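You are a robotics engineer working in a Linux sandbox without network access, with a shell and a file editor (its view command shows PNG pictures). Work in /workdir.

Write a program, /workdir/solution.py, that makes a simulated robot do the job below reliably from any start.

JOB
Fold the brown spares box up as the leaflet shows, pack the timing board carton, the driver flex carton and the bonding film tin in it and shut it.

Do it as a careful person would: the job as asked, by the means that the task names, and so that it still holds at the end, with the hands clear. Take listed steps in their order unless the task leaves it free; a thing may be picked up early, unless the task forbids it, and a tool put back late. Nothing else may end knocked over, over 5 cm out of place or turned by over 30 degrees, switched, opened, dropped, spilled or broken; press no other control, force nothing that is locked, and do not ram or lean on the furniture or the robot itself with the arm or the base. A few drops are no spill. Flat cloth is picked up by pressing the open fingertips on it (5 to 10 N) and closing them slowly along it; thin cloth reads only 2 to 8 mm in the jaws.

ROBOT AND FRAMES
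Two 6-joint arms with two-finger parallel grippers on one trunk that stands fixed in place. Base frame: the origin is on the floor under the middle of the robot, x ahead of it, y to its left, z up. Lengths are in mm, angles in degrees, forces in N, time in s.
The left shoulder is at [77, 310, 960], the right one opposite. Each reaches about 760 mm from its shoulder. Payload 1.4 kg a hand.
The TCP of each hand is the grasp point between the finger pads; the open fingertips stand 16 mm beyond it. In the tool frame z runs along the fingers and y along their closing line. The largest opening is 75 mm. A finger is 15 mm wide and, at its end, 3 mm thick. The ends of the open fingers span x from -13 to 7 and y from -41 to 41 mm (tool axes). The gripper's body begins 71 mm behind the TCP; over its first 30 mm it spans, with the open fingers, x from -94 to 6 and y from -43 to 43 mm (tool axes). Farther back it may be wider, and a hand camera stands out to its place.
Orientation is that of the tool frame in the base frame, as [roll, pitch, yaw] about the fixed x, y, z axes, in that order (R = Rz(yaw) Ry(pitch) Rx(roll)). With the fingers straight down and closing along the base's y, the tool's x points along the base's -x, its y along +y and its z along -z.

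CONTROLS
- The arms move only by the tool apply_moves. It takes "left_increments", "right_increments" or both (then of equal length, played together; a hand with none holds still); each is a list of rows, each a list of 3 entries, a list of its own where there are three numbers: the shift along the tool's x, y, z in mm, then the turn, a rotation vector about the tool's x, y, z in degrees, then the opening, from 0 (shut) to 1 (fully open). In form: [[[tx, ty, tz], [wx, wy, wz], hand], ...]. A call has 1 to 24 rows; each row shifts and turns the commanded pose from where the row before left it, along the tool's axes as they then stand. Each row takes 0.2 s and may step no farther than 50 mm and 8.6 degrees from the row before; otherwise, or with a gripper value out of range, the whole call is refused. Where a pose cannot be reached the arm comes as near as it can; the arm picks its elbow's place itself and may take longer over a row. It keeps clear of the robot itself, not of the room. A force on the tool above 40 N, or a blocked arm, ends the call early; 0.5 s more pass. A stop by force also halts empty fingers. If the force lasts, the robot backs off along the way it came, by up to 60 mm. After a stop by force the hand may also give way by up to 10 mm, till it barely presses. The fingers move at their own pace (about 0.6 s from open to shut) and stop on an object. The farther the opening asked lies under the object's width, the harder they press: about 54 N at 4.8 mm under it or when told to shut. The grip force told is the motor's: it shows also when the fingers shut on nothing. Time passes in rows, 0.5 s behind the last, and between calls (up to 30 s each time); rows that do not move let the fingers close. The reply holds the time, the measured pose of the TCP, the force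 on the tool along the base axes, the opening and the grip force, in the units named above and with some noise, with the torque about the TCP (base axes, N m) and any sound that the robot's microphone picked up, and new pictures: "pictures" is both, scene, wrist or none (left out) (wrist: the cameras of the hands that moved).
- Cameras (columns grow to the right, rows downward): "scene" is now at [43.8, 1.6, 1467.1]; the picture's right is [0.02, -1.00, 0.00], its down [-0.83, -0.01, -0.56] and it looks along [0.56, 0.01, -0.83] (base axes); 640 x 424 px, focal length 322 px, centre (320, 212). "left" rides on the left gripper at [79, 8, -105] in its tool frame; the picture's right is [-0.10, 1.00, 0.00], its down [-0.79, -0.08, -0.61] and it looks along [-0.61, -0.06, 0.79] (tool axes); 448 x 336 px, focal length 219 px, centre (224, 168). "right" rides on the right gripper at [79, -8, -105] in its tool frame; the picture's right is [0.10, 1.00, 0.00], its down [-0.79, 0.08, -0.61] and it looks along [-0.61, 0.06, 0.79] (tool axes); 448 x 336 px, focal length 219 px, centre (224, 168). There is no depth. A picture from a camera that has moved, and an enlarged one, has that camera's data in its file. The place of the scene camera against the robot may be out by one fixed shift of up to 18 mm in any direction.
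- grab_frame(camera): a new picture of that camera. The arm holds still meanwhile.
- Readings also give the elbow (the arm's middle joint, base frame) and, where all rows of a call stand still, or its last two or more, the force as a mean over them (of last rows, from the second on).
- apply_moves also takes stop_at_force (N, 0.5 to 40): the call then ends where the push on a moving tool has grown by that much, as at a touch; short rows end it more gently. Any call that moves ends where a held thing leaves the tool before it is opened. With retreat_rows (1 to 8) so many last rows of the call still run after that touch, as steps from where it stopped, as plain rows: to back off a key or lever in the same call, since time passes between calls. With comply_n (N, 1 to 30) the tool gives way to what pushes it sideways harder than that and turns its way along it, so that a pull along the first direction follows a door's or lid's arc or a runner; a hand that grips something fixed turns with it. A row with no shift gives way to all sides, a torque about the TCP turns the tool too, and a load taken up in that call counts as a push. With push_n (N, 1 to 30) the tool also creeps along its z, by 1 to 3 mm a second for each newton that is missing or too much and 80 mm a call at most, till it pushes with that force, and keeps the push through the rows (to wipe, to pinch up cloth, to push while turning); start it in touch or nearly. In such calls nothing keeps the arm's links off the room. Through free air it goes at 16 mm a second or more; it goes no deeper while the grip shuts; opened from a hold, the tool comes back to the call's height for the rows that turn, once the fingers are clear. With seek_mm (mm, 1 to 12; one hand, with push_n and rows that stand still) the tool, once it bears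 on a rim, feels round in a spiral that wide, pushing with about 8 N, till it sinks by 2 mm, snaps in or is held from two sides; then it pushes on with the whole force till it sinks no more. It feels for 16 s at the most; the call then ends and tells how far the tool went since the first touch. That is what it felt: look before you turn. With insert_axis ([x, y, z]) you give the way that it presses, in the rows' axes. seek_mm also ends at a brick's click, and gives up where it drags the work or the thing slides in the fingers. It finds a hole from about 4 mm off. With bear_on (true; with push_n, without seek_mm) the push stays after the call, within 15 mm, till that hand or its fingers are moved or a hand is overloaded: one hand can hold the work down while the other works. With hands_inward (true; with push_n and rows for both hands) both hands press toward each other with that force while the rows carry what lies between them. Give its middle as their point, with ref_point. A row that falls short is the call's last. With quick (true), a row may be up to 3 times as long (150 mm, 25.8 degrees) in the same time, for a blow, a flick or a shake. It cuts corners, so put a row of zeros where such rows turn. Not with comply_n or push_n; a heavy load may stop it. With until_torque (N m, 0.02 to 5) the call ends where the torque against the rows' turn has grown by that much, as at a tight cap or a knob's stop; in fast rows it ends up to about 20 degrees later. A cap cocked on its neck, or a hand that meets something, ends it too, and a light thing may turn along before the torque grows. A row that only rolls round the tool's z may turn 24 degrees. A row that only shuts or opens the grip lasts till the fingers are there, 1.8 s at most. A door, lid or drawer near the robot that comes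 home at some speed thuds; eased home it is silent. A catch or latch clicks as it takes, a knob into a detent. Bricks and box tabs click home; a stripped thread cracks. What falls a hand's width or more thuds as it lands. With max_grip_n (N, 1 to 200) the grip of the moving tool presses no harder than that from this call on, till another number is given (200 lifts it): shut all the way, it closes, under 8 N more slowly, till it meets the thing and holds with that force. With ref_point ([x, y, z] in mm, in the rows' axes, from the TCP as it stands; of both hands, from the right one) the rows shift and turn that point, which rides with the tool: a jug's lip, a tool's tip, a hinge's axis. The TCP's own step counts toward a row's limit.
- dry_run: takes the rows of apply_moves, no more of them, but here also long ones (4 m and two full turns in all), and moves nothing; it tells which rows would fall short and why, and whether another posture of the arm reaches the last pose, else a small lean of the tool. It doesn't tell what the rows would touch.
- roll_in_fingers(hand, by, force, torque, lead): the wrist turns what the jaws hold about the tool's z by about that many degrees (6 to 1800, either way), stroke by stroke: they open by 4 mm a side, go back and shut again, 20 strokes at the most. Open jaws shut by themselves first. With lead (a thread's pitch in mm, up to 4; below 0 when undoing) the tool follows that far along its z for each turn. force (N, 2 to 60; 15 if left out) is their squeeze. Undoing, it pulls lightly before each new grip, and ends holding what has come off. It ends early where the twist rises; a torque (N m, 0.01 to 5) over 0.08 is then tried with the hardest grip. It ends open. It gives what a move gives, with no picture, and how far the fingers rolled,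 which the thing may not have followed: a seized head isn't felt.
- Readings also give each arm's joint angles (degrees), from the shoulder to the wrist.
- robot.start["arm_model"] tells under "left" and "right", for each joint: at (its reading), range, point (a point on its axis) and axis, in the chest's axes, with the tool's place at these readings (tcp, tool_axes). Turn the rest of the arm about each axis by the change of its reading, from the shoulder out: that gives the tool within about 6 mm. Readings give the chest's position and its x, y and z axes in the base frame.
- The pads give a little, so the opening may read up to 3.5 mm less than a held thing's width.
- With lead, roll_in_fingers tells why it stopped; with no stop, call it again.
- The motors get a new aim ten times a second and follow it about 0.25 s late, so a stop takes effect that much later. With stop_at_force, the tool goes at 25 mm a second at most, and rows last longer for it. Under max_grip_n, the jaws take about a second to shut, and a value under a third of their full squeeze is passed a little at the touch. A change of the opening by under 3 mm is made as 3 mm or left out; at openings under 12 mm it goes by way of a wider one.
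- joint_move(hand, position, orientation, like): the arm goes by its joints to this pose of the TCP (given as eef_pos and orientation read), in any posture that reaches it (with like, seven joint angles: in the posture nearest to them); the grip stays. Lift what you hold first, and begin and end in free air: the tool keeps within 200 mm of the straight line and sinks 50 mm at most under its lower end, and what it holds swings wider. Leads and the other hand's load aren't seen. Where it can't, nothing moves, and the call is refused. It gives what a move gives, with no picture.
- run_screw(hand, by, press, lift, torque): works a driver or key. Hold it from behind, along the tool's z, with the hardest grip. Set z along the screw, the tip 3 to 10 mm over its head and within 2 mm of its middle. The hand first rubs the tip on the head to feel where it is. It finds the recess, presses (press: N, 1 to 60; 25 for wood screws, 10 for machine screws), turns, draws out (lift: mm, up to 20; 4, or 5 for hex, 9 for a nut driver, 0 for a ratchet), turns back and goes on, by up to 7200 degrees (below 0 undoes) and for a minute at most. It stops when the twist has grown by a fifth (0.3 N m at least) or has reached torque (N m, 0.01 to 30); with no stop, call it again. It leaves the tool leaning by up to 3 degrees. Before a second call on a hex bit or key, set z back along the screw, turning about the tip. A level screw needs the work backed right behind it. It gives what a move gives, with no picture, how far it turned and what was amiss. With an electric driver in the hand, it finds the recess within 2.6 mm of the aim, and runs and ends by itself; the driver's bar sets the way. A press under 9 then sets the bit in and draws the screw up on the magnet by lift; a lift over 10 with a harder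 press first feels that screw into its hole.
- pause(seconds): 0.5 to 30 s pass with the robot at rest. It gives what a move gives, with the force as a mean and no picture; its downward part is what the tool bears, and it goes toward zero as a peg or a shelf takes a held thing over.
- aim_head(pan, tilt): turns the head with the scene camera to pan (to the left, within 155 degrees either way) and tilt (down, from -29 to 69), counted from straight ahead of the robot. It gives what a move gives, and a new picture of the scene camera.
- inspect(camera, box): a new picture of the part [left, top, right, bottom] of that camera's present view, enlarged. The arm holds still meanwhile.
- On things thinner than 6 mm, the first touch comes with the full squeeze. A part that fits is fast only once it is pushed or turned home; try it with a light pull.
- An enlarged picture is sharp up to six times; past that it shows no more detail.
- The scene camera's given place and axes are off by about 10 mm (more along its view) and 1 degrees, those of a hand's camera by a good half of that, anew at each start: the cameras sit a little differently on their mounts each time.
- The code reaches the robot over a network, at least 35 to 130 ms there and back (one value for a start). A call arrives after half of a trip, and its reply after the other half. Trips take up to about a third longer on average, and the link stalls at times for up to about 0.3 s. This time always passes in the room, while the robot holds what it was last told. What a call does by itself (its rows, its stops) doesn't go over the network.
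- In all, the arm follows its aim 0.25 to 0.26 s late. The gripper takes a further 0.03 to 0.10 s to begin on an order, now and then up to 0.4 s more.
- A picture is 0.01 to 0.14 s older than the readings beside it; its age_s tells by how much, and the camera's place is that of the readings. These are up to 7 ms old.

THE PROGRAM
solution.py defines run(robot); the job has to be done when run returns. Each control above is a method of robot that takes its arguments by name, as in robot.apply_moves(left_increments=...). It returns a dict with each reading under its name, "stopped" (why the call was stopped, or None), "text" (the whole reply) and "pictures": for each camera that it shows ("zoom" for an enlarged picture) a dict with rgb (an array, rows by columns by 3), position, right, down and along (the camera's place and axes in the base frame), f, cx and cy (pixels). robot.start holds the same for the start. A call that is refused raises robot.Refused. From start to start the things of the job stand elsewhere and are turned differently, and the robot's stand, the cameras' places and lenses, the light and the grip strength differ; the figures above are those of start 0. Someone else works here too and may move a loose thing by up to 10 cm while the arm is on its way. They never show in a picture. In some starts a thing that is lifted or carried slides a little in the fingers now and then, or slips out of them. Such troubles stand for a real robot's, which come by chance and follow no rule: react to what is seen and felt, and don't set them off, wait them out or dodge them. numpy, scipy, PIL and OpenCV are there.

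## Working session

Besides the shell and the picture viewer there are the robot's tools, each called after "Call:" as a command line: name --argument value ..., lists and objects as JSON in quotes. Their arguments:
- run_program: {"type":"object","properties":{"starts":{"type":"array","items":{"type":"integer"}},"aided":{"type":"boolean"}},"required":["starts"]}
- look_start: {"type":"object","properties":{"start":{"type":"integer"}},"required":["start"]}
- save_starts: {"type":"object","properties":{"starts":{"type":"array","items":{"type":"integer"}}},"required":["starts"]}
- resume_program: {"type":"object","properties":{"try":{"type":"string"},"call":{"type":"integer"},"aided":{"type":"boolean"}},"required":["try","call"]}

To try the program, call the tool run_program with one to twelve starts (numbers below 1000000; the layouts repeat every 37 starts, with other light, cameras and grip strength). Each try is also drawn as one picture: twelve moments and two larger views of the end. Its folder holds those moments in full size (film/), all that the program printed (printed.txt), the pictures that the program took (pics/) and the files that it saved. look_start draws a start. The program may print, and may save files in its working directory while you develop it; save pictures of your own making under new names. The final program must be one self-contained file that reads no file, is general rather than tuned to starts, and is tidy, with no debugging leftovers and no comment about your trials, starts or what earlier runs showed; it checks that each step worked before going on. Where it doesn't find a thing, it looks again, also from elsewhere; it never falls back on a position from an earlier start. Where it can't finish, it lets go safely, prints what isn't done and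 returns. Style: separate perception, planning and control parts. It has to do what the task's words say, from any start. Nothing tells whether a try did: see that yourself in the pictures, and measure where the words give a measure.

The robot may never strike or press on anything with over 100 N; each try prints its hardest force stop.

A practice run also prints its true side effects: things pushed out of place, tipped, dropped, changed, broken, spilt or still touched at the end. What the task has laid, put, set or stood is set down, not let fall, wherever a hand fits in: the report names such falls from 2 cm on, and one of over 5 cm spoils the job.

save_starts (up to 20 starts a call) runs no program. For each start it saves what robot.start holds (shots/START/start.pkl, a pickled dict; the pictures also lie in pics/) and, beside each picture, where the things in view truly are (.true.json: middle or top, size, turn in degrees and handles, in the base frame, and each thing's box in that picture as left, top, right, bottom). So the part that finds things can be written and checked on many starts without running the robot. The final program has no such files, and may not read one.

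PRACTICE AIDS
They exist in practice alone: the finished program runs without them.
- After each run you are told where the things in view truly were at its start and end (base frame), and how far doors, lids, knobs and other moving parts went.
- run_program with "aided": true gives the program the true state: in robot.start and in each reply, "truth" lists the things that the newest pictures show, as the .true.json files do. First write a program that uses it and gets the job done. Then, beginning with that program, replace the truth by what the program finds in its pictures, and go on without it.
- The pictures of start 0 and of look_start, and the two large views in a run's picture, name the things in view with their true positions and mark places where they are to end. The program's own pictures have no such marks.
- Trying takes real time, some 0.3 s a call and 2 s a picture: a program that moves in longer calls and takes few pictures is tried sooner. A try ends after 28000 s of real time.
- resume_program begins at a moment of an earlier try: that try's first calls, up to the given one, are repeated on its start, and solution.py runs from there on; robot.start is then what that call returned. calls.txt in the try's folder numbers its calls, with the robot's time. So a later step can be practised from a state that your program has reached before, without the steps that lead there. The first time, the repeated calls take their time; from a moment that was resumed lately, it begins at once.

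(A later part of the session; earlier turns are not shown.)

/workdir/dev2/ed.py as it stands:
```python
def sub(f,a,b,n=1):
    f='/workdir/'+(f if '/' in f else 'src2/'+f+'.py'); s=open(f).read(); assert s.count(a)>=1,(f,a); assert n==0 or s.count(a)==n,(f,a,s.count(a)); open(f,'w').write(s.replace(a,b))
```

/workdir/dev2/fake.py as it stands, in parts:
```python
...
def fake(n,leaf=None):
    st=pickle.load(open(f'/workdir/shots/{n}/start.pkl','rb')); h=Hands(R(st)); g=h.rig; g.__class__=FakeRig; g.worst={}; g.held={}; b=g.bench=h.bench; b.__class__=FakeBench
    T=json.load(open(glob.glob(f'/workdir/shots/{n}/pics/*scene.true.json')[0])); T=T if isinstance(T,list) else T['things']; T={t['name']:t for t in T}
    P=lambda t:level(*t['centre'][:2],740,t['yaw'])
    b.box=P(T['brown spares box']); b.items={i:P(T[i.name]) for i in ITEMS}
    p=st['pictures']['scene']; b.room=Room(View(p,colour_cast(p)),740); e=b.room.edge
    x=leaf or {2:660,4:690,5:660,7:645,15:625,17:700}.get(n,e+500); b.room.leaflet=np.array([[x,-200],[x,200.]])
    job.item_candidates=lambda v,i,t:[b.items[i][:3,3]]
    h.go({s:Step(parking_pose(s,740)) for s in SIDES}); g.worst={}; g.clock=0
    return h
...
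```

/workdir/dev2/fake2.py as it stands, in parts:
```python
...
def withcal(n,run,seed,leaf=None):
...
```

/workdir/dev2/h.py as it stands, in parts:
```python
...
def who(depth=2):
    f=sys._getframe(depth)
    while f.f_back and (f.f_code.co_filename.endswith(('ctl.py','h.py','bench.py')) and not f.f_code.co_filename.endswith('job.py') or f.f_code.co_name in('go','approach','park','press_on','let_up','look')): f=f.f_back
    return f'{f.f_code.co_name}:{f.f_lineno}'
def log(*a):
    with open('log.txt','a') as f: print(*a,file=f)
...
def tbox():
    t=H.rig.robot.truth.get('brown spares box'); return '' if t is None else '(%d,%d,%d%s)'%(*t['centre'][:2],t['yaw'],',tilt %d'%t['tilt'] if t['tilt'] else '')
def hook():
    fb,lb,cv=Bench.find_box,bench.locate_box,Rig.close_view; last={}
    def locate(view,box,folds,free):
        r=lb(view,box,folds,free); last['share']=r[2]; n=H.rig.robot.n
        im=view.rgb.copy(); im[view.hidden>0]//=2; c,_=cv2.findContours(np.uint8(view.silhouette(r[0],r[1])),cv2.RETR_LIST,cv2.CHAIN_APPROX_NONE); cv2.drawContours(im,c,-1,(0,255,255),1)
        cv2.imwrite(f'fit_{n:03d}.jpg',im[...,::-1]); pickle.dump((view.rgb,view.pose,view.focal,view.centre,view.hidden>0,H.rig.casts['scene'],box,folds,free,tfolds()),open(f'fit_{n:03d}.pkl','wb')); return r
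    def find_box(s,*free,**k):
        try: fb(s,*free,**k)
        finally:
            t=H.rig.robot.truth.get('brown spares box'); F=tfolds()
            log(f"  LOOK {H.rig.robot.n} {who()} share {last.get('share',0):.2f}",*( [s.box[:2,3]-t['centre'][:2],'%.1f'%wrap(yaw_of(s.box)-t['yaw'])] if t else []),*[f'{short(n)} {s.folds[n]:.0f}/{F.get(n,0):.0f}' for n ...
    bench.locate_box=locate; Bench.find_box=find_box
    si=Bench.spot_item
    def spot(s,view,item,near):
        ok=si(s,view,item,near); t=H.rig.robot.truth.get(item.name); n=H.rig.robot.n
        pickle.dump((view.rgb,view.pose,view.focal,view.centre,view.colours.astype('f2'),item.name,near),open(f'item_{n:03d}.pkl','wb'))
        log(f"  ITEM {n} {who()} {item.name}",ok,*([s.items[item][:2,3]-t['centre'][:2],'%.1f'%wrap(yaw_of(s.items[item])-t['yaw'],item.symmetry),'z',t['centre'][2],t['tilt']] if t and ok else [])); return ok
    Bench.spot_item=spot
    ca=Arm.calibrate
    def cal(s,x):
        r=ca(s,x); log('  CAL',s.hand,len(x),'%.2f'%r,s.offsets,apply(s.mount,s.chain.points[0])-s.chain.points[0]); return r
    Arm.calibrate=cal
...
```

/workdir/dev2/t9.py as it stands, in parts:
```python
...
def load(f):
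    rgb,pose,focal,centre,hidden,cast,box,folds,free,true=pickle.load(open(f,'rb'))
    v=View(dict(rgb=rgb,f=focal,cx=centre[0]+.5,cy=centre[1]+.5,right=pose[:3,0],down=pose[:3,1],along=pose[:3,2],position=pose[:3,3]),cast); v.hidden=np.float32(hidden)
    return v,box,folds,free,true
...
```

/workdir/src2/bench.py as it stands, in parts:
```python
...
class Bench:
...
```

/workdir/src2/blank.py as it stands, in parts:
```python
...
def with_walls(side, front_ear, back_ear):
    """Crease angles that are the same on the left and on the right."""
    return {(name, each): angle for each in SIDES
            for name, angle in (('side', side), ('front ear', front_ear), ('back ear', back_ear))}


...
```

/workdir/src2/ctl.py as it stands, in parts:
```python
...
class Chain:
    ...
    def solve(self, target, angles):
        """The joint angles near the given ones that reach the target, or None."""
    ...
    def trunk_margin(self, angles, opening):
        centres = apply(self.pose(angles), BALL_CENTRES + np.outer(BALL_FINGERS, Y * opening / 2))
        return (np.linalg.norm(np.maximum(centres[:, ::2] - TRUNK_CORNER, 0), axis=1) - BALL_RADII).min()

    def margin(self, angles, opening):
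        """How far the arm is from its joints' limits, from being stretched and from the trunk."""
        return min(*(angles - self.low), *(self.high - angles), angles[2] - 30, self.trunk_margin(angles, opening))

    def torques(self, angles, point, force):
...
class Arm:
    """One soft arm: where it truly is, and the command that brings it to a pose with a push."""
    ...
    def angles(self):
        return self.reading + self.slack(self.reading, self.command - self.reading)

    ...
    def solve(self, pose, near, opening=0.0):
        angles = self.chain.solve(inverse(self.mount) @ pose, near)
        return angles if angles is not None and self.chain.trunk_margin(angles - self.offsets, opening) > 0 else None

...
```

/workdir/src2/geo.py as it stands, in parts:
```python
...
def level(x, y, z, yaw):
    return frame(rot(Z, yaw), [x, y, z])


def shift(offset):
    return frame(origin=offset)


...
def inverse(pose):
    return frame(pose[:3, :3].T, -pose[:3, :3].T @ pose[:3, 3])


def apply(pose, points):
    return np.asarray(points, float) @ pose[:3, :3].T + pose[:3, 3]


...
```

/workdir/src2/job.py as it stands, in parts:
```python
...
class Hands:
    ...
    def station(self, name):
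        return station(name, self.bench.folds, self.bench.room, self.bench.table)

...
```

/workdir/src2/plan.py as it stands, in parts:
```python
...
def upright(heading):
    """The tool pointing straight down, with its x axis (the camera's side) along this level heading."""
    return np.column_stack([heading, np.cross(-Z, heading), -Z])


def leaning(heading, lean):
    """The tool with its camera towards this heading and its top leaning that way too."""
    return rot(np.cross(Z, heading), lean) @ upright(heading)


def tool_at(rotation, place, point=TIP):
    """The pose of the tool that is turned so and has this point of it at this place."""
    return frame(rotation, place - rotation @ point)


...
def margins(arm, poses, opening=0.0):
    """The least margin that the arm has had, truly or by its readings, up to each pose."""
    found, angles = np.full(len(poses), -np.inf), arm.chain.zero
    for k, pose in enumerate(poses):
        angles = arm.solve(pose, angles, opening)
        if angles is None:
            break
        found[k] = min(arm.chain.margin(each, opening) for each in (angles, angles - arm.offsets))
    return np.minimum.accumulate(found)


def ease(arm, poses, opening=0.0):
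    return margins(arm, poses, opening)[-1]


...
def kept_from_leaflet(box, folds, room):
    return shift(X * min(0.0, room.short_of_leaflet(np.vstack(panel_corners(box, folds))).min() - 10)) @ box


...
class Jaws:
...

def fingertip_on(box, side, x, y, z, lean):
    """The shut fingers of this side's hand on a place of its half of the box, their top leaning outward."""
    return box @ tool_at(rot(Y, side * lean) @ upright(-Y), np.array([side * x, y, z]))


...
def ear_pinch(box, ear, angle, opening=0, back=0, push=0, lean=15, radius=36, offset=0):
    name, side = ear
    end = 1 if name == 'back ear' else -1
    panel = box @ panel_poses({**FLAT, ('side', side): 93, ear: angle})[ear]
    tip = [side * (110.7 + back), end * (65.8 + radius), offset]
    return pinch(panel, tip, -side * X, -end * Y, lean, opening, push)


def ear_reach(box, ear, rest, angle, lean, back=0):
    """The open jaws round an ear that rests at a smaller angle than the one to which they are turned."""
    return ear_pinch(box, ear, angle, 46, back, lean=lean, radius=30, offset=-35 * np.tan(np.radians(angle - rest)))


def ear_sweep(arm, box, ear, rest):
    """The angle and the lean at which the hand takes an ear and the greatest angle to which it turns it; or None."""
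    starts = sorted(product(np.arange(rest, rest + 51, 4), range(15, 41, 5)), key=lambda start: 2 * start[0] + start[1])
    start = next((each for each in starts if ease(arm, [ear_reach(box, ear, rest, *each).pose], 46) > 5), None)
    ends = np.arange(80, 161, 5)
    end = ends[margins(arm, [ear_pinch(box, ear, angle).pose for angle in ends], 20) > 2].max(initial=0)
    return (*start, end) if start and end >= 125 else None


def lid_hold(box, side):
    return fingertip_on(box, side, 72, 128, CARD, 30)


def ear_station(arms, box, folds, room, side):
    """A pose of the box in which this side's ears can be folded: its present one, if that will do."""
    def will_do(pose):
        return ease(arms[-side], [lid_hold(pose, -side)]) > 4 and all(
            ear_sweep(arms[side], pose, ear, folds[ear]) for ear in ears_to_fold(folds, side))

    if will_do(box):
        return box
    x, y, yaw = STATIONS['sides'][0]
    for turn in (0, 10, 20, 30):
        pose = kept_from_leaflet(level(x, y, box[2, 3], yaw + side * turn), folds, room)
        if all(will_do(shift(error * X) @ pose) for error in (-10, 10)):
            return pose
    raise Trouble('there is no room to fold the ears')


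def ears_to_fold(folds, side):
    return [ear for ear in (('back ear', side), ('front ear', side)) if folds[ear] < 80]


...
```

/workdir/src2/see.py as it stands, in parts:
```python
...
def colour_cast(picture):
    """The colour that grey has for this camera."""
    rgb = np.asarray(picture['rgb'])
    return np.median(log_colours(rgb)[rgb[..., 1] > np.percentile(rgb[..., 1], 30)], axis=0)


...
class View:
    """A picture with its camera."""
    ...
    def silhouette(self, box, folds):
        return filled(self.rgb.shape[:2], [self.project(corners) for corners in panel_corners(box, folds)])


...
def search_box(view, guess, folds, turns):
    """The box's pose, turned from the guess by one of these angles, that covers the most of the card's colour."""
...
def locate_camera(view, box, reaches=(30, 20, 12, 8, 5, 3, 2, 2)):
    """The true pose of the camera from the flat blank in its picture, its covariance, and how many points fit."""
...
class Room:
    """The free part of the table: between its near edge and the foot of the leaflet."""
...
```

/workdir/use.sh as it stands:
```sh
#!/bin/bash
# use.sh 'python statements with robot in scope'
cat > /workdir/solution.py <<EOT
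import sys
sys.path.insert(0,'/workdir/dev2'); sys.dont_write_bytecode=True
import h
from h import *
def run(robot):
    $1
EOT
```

```bash
cd /workdir/dev2; cat > t11.py <<'E'
from fake2 import *
h=withcal(15,'070_start15',1); b=h.bench
F={**FLAT,**with_walls(88,-13,-13)}
for side in SIDES:
  for x in (310,330,350,370):
    for turn in (-10,0,10,20,30):
        box=level(x,0,740,-90+side*turn)
        def ends(ear):
            E=np.arange(80,161,5); return E[margins(h.arms[side],[ear_pinch(box,ear,a).pose for a in E],20)>2].max(initial=0)
        print(side,x,turn,'hold %.0f'%ease(h.arms[-side],[lid_hold(box,-side)]),[(ear_sweep(h.arms[side],box,e,-13),ends(e)) for e in ears_to_fold(F,side)])
E
python3 t11.py | sed 's/np.float64//g;s/np.int64//g'
```

```text
-1 310 -10 hold 50 [(((-13), 15, (160)), (160)), (None, (140))]
-1 310 0 hold 58 [(((-13), 15, (150)), (150)), (None, (160))]
-1 310 10 hold 60 [(((-13), 15, (140)), (140)), (None, (160))]
-1 310 20 hold 52 [(((-13), 15, (130)), (130)), (None, (160))]
-1 310 30 hold 40 [(None, (120)), (None, (160))]
-1 330 -10 hold 43 [(((-13), 15, (160)), (160)), (((23), 35, (160)), (160))]
-1 330 0 hold 57 [(((-13), 15, (150)), (150)), (((35), 35, (160)), (160))]
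-1 330 10 hold 59 [(((-13), 15, (140)), (140)), (None, (160))]
-1 330 20 hold 58 [(((-13), 15, (130)), (130)), (None, (160))]
-1 330 30 hold 45 [(None, (120)), (None, (160))]
-1 350 -10 hold 33 [(((-13), 15, (155)), (155)), (((19), 25, (160)), (160))]
-1 350 0 hold 51 [(((-13), 15, (145)), (145)), (((27), 20, (160)), (160))]
-1 350 10 hold 59 [(((-13), 15, (140)), (140)), (None, (160))]
-1 350 20 hold 61 [(((-13), 15, (130)), (130)), (None, (160))]
-1 350 30 hold 51 [(None, (120)), (None, (160))]
-1 370 -10 hold 22 [(((-13), 15, (155)), (155)), (((15), 15, (160)), (160))]
-1 370 0 hold 43 [(((-13), 15, (145)), (145)), (((27), 15, (160)), (160))]
-1 370 10 hold 59 [(((-13), 15, (135)), (135)), (None, (160))]
-1 370 20 hold 61 [(((-13), 15, (125)), (125)), (None, (160))]
-1 370 30 hold 56 [(None, (120)), (None, (160))]
1 310 -10 hold 32 [(((-13), 15, (160)), (160)), (None, (0))]
1 310 0 hold 49 [(((-13), 15, (155)), (155)), (None, (0))]
1 310 10 hold 59 [(((-13), 15, (145)), (145)), (None, (0))]
1 310 20 hold 61 [(((-13), 15, (135)), (135)), (None, (160))]
1 310 30 hold 52 [(((-13), 15, (125)), (125)), (None, (160))]
1 330 -10 hold 20 [(((-13), 15, (160)), (160)), (None, (120))]
1 330 0 hold 42 [(((-13), 15, (150)), (150)), (None, (150))]
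1 330 10 hold 57 [(((-13), 15, (145)), (145)), (None, (160))]
1 330 20 hold 61 [(((-13), 15, (135)), (135)), (None, (160))]
1 330 30 hold 57 [(((-13), 15, (125)), (125)), (None, (160))]
1 350 -10 hold 1 [(((-13), 15, (160)), (160)), (((19), 35, (160)), (160))]
1 350 0 hold 32 [(((-13), 15, (150)), (150)), (((35), 35, (160)), (160))]
1 350 10 hold 51 [(((-13), 15, (140)), (140)), (None, (160))]
1 350 20 hold 61 [(((-13), 15, (130)), (130)), (None, (160))]
1 350 30 hold 63 [(((-13), 15, (125)), (125)), (None, (160))]
1 370 -10 hold -inf [(((-13), 15, (160)), (160)), (((15), 25, (160)), (160))]
1 370 0 hold 20 [(((-13), 15, (150)), (150)), (((27), 20, (160)), (160))]
1 370 10 hold 43 [(((-13), 15, (140)), (140)), (((35), 15, (160)), (160))]
1 370 20 hold 60 [(((-13), 15, (130)), (130)), (None, (160))]
1 370 30 hold 64 [(None, (120)), (None, (160))]
```

```bash
cd /workdir/dev2; cat > t12.py <<'E'
from fake import *
ims=[]
for n in range(20):
    st=pickle.load(open(f'/workdir/shots/{n}/start.pkl','rb')); p=st['pictures']['scene']; v=View(p,colour_cast(p))
    T=json.load(open(glob.glob(f'/workdir/shots/{n}/pics/*scene.true.json')[0])); T=T if isinstance(T,list) else T['things']; T={t['name']:t for t in T}
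    t=T['brown spares box']; box=level(*t['centre'][:2],740,t['yaw'])
    seen=search_box(v,box,FLAT,range(-6,7,3)); cam,_,fit=locate_camera(v,seen,(8,5,3,2,2)); v.pose=box@inverse(seen)@cam
    r=Room(v,740); L=r.leaflet; k=L[:,0].argmin(); on=L[L[:,0]<L[k,0]+60]
    lf=[x for x in T if 'leaf' in x]
    print(n,'edge',r.edge,'leaf',L[k],on[[0,-1],1],'sides',station('sides',FLAT,r,740)[0,3].round(),'blank',t['centre'][:2],t['yaw'],'reach',apply(box,RIM)[:,0].max().round(),[(T[x]['centre'],T[x].get('yaw')) for x in lf])
E
python3 t12.py
```

```text
0 edge 286.0 leaf [ 794. -260.] [-280.  216.] sides 370.0 blank [442.0, 23.0] -69.0 reach 724.0 []
1 edge 234.0 leaf [658. 316.] [220. 396.] sides 370.0 blank [379.0, -12.0] -109.0 reach 662.0 []
2 edge 158.0 leaf [646.   0.] [-12. 380.] sides 357.0 blank [317.0, 114.0] -81.0 reach 602.0 []
3 edge 234.0 leaf [ 698. -400.] [-400. -120.] sides 370.0 blank [407.0, 166.0] -100.0 reach 692.0 []
4 edge 158.0 leaf [ 690. -172.] [-188.  304.] sides 370.0 blank [348.0, 131.0] -126.0 reach 609.0 []
5 edge 158.0 leaf [690. 316.] [156. 396.] sides 370.0 blank [351.0, 27.0] -99.0 reach 636.0 []
6 edge 286.0 leaf [810.   4.] [  0. 352.] sides 370.0 blank [489.0, 118.0] -54.0 reach 750.0 []
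7 edge 158.0 leaf [666.  24.] [-188.  164.] sides 370.0 blank [457.0, 12.0] 97.0 reach 629.0 []
8 edge 234.0 leaf [738. 152.] [-224.  268.] sides 370.0 blank [494.0, 120.0] 98.0 reach 666.0 []
9 edge 234.0 leaf [ 742. -196.] [-216.  124.] sides 370.0 blank [358.0, 32.0] -69.0 reach 640.0 []
10 edge 234.0 leaf [726. 120.] [-132.  232.] sides 370.0 blank [398.0, 56.0] -127.0 reach 657.0 []
11 edge 234.0 leaf [ 714. -184.] [-188.   80.] sides 370.0 blank [467.0, 71.0] -112.0 reach 748.0 []
12 edge 234.0 leaf [ 750. -212.] [-224.  156.] sides 370.0 blank [407.0, 56.0] -94.0 reach 689.0 []
13 edge 282.0 leaf [802.  28.] [-140.  216.] sides 370.0 blank [482.0, 83.0] -76.0 reach 767.0 []
14 edge 234.0 leaf [754.  12.] [ -8. 380.] sides 370.0 blank [464.0, 73.0] -88.0 reach 745.0 []
15 edge 158.0 leaf [638. 132.] [-112.  244.] sides 357.0 blank [364.0, 15.0] -115.0 reach 642.0 []
16 edge 234.0 leaf [726. -96.] [-100.  292.] sides 370.0 blank [416.0, 112.0] -110.0 reach 699.0 []
17 edge 158.0 leaf [694.  12.] [-212.  140.] sides 370.0 blank [458.0, 55.0] 93.0 reach 627.0 []
18 edge 282.0 leaf [ 774. -132.] [-136.  236.] sides 370.0 blank [490.0, 150.0] -57.0 reach 757.0 []
19 edge 234.0 leaf [726. 216.] [-116.  336.] sides 370.0 blank [382.0, 76.0] -124.0 reach 647.0 []
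```

```bash
cd /workdir/dev2; cat > t11.py <<'E'
from fake2 import *
h=withcal(15,'070_start15',1); b=h.bench
side=1; arm=h.arms[side]; ear=('front ear',side); print(arm.chain.low,arm.chain.high)
for x in (330,345):
  for turn in (0,-10):
    box=level(x,0,740,-90+side*turn); print('x',x,'turn',turn)
    for lean in (15,25,35,45):
        out=[]
        for a in (15,25,35,45):
            P=ear_reach(box,ear,-13,a,lean).pose; q=arm.chain.solve(inverse(arm.mount)@P,arm.chain.zero)
            if q is None: out.append('None'); continue
            m=np.min([np.minimum(e-arm.chain.low,arm.chain.high-e) for e in (q,q-arm.offsets)],0)
            out.append(f'{a}: j{m.argmin()}={m.min():.0f} tr{arm.chain.trunk_margin(q-arm.offsets,46):.0f}/{arm.chain.trunk_margin(q,46):.0f}')
        print('  ',lean,out)
E
python3 t11.py | sed 's/np.float64//g;s/np.int64//g'
```

```text
[-148.  -88.    2.  -88.    2. -118.] [173. 118. 175.  88. 178. 118.]
x 330 turn 0
   15 ['15: j5=6 tr-26/-21', '25: j5=17 tr-27/-21', '35: j5=29 tr-27/-22', '45: j2=32 tr-31/-33']
   25 ['None', '25: j5=9 tr-15/-12', '35: j5=20 tr-19/-15', '45: j2=31 tr-23/-26']
   35 ['None', '25: j5=0 tr0/1', '35: j5=11 tr-7/-6', '45: j5=24 tr-15/-18']
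   45 ['None', 'None', '35: j5=1 tr5/5', '45: j5=14 tr-8/-11']
x 330 turn -10
   15 ['15: j5=21 tr-27/-22', '25: j5=32 tr-27/-23', '35: j2=37 tr-31/-34', '45: j2=34 tr-40/-40']
   25 ['15: j5=13 tr-19/-14', '25: j5=25 tr-20/-15', '35: j2=35 tr-23/-27', '45: j2=30 tr-40/-40']
   35 ['15: j5=5 tr-6/-4', '25: j5=16 tr-10/-8', '35: j5=30 tr-15/-19', '45: j2=27 tr-35/-38']
   45 ['None', '25: j5=7 tr0/1', '35: j5=20 tr-8/-12', '45: j2=26 tr-29/-33']
x 345 turn 0
   15 ['15: j5=4 tr-18/-15', '25: j5=14 tr-22/-19', '35: j5=26 tr-25/-21', '45: j2=35 tr-27/-22']
   25 ['None', '25: j5=6 tr-4/-3', '35: j5=18 tr-10/-9', '45: j5=30 tr-18/-15']
   35 ['None', 'None', '35: j5=9 tr4/4', '45: j5=22 tr-7/-6']
   45 ['None', 'None', 'None', '45: j5=11 tr3/2']
x 345 turn -10
   15 ['15: j5=18 tr-26/-21', '25: j5=30 tr-27/-21', '35: j2=39 tr-27/-22', '45: j2=36 tr-33/-36']
   25 ['15: j5=11 tr-10/-8', '25: j5=22 tr-14/-12', '35: j5=34 tr-17/-15', '45: j2=33 tr-26/-30']
   35 ['15: j5=2 tr6/6', '25: j5=14 tr-0/0', '35: j5=27 tr-7/-6', '45: j2=30 tr-20/-23']
   45 ['None', '25: j5=4 tr13/12', '35: j5=17 tr3/2', '45: j2=29 tr-14/-18']
```

```bash
cd /workdir/dev2; python3 - <<'E'
from ed import sub
sub('plan','''def fingertip_on(box, side, x, y, z, lean):
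    """The shut fingers of this side's hand on a place of its half of the box, their top leaning outward."""
    return box @ tool_at(rot(Y, side * lean) @ upright(-Y), np.array([side * x, y, z]))
''','''def fingertip_on(box, side, x, y, z, lean, forward=0):
    """The shut fingers of this side's hand on a place of its half of the box, their top leaning outward and forward."""
    return box @ tool_at(rot(Y, side * lean) @ leaning(-Y, forward), np.array([side * x, y, z]))
''')
sub('plan','fingertip_on(box, side, 72, 128, CARD, 30)','fingertip_on(box, side, 72, 148, CARD + 1, 30, 16)')
sub('plan','range(15, 41, 5))','range(15, 46, 5))')
sub('plan','''    for turn in (0, 10, 20, 30):
        pose = kept_from_leaflet(level(x, y, box[2, 3], yaw + side * turn), folds, room)
        if all(will_do(shift(error * X) @ pose) for error in (-10, 10)):
            return pose
''','''    for error, turn in product((10, 5, 0), (0, 8, 16)):
        pose = kept_from_leaflet(level(x, y, box[2, 3], yaw - side * turn), folds, room)
        if will_do(shift(-error * X) @ pose):
            return pose
''')
sub('plan','''        found[k] = min(arm.chain.margin(each, opening) for each in (angles, angles - arm.offsets))
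''','''        readings = angles - arm.offsets
        found[k] = min(arm.chain.joint_margin(angles), arm.chain.joint_margin(readings), arm.chain.trunk_margin(readings, opening))
''')
sub('plan','''    """The least margin that the arm has had, truly or by its readings, up to each pose."""''','''    """How far the arm has stayed from its joints' limits, from being stretched and from the trunk, up to each pose."""''')
sub('ctl','''    def margin(self, angles, opening):
        """How far the arm is from its joints' limits, from being stretched and from the trunk."""
        return min(*(angles - self.low), *(self.high - angles), angles[2] - 30, self.trunk_margin(angles, opening))
''','''    def joint_margin(self, angles):
        return min(*(angles - self.low), *(self.high - angles), angles[2] - 30)
''')
sub('dev2/fake.py',"{2:660,4:690,5:660,7:645,15:625,17:700}","{2:646,4:690,5:690,7:666,15:640,17:694}")
E
(time python3 fake2.py 15:070_start15:1 0:070_start0:2 15:070_start0:7:635 > ../tmp/a.txt 2>&1 &  python3 fake2.py 15:070_start7:3 2:070_start18:4:635 2:070_start15:8:635 > ../tmp/b.txt 2>&1; wait); cat ../tmp/a.txt ../tmp/b.txt
```

```text
== 15:070_start15:1
   fold the right ear [349.   7.] -92
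   fold the left ears [349.   7.] -92
   fold the back wall [412. -23.] -55 joint=2:l3@fold_flap:454 leaf=1:r@raise_back:410
== 0:070_start0:2
   fold the right ear [366.  -3.] -88 joint=2:r5@fold_ear:263
   fold the left ears [366.  -3.] -88
== 15:070_start0:7:635
  TROUBLE fold the right ears in there is no room to fold the ears
['<module>:19', 'fold_ears:236', 'ear_station:311']
== 15:070_start7:3
   fold the right ear [351.  -0.] -90
   fold the left ears [351.  -0.] -90
   fold the back wall [412. -27.] -55 leaf=4:r@raise_back:410 trunk=4:l@fold_wing:434
== 2:070_start18:4:635
  TROUBLE draw the blank into place the blank does not follow the fingers
['<module>:19', 'draw_into_place:145']
== 2:070_start15:8:635
   fold the right ear [343.   8.] -91 trunk=4:r@fold_ear:259
   fold the left ears [343.   8.] -91 trunk=5:l@fold_ear:259
   fold the back wall [420. -29.] -45 leaf=7:l@fold_wing:436
real	0m51.099s
user	0m50.108s
sys	0m0.089s
```

```bash
cd /workdir/dev2; python3 - <<'E'
from ed import sub
sub('plan',".min() - 10)) @ box",".min() - 5)) @ box")
sub('dev2/h.py',"    ca=Arm.calibrate\n","""    mb,hm=Bench.measure_box,Bench.box_has_moved
    def moved(s):
        n=H.rig.robot.n; r=hm(s)
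        if H.rig.robot.n>n+1:
            log('  SUSPECT',n,who(),r,tbox()); v=H.rig.head; cv2.imwrite(f'moved_{n:03d}.png',np.hstack([v.rgb[...,::-1],np.uint8(np.dstack([v.card,s.last_card,v.silhouette(s.box,s.folds)])*255)]))
        return r
    Bench.box_has_moved=moved
    ca=Arm.calibrate
""")
E
python3 fake2.py 15:070_start0:7:635; cd ..; ./use.sh 'whole(robot)'
```

```text
== 15:070_start0:7:635
   fold the right ear [349.   6.] -88
   fold the left ears [349.   6.] -88
   fold the back wall [408. -23.] -53 leaf=6:r@raise_back:410
```

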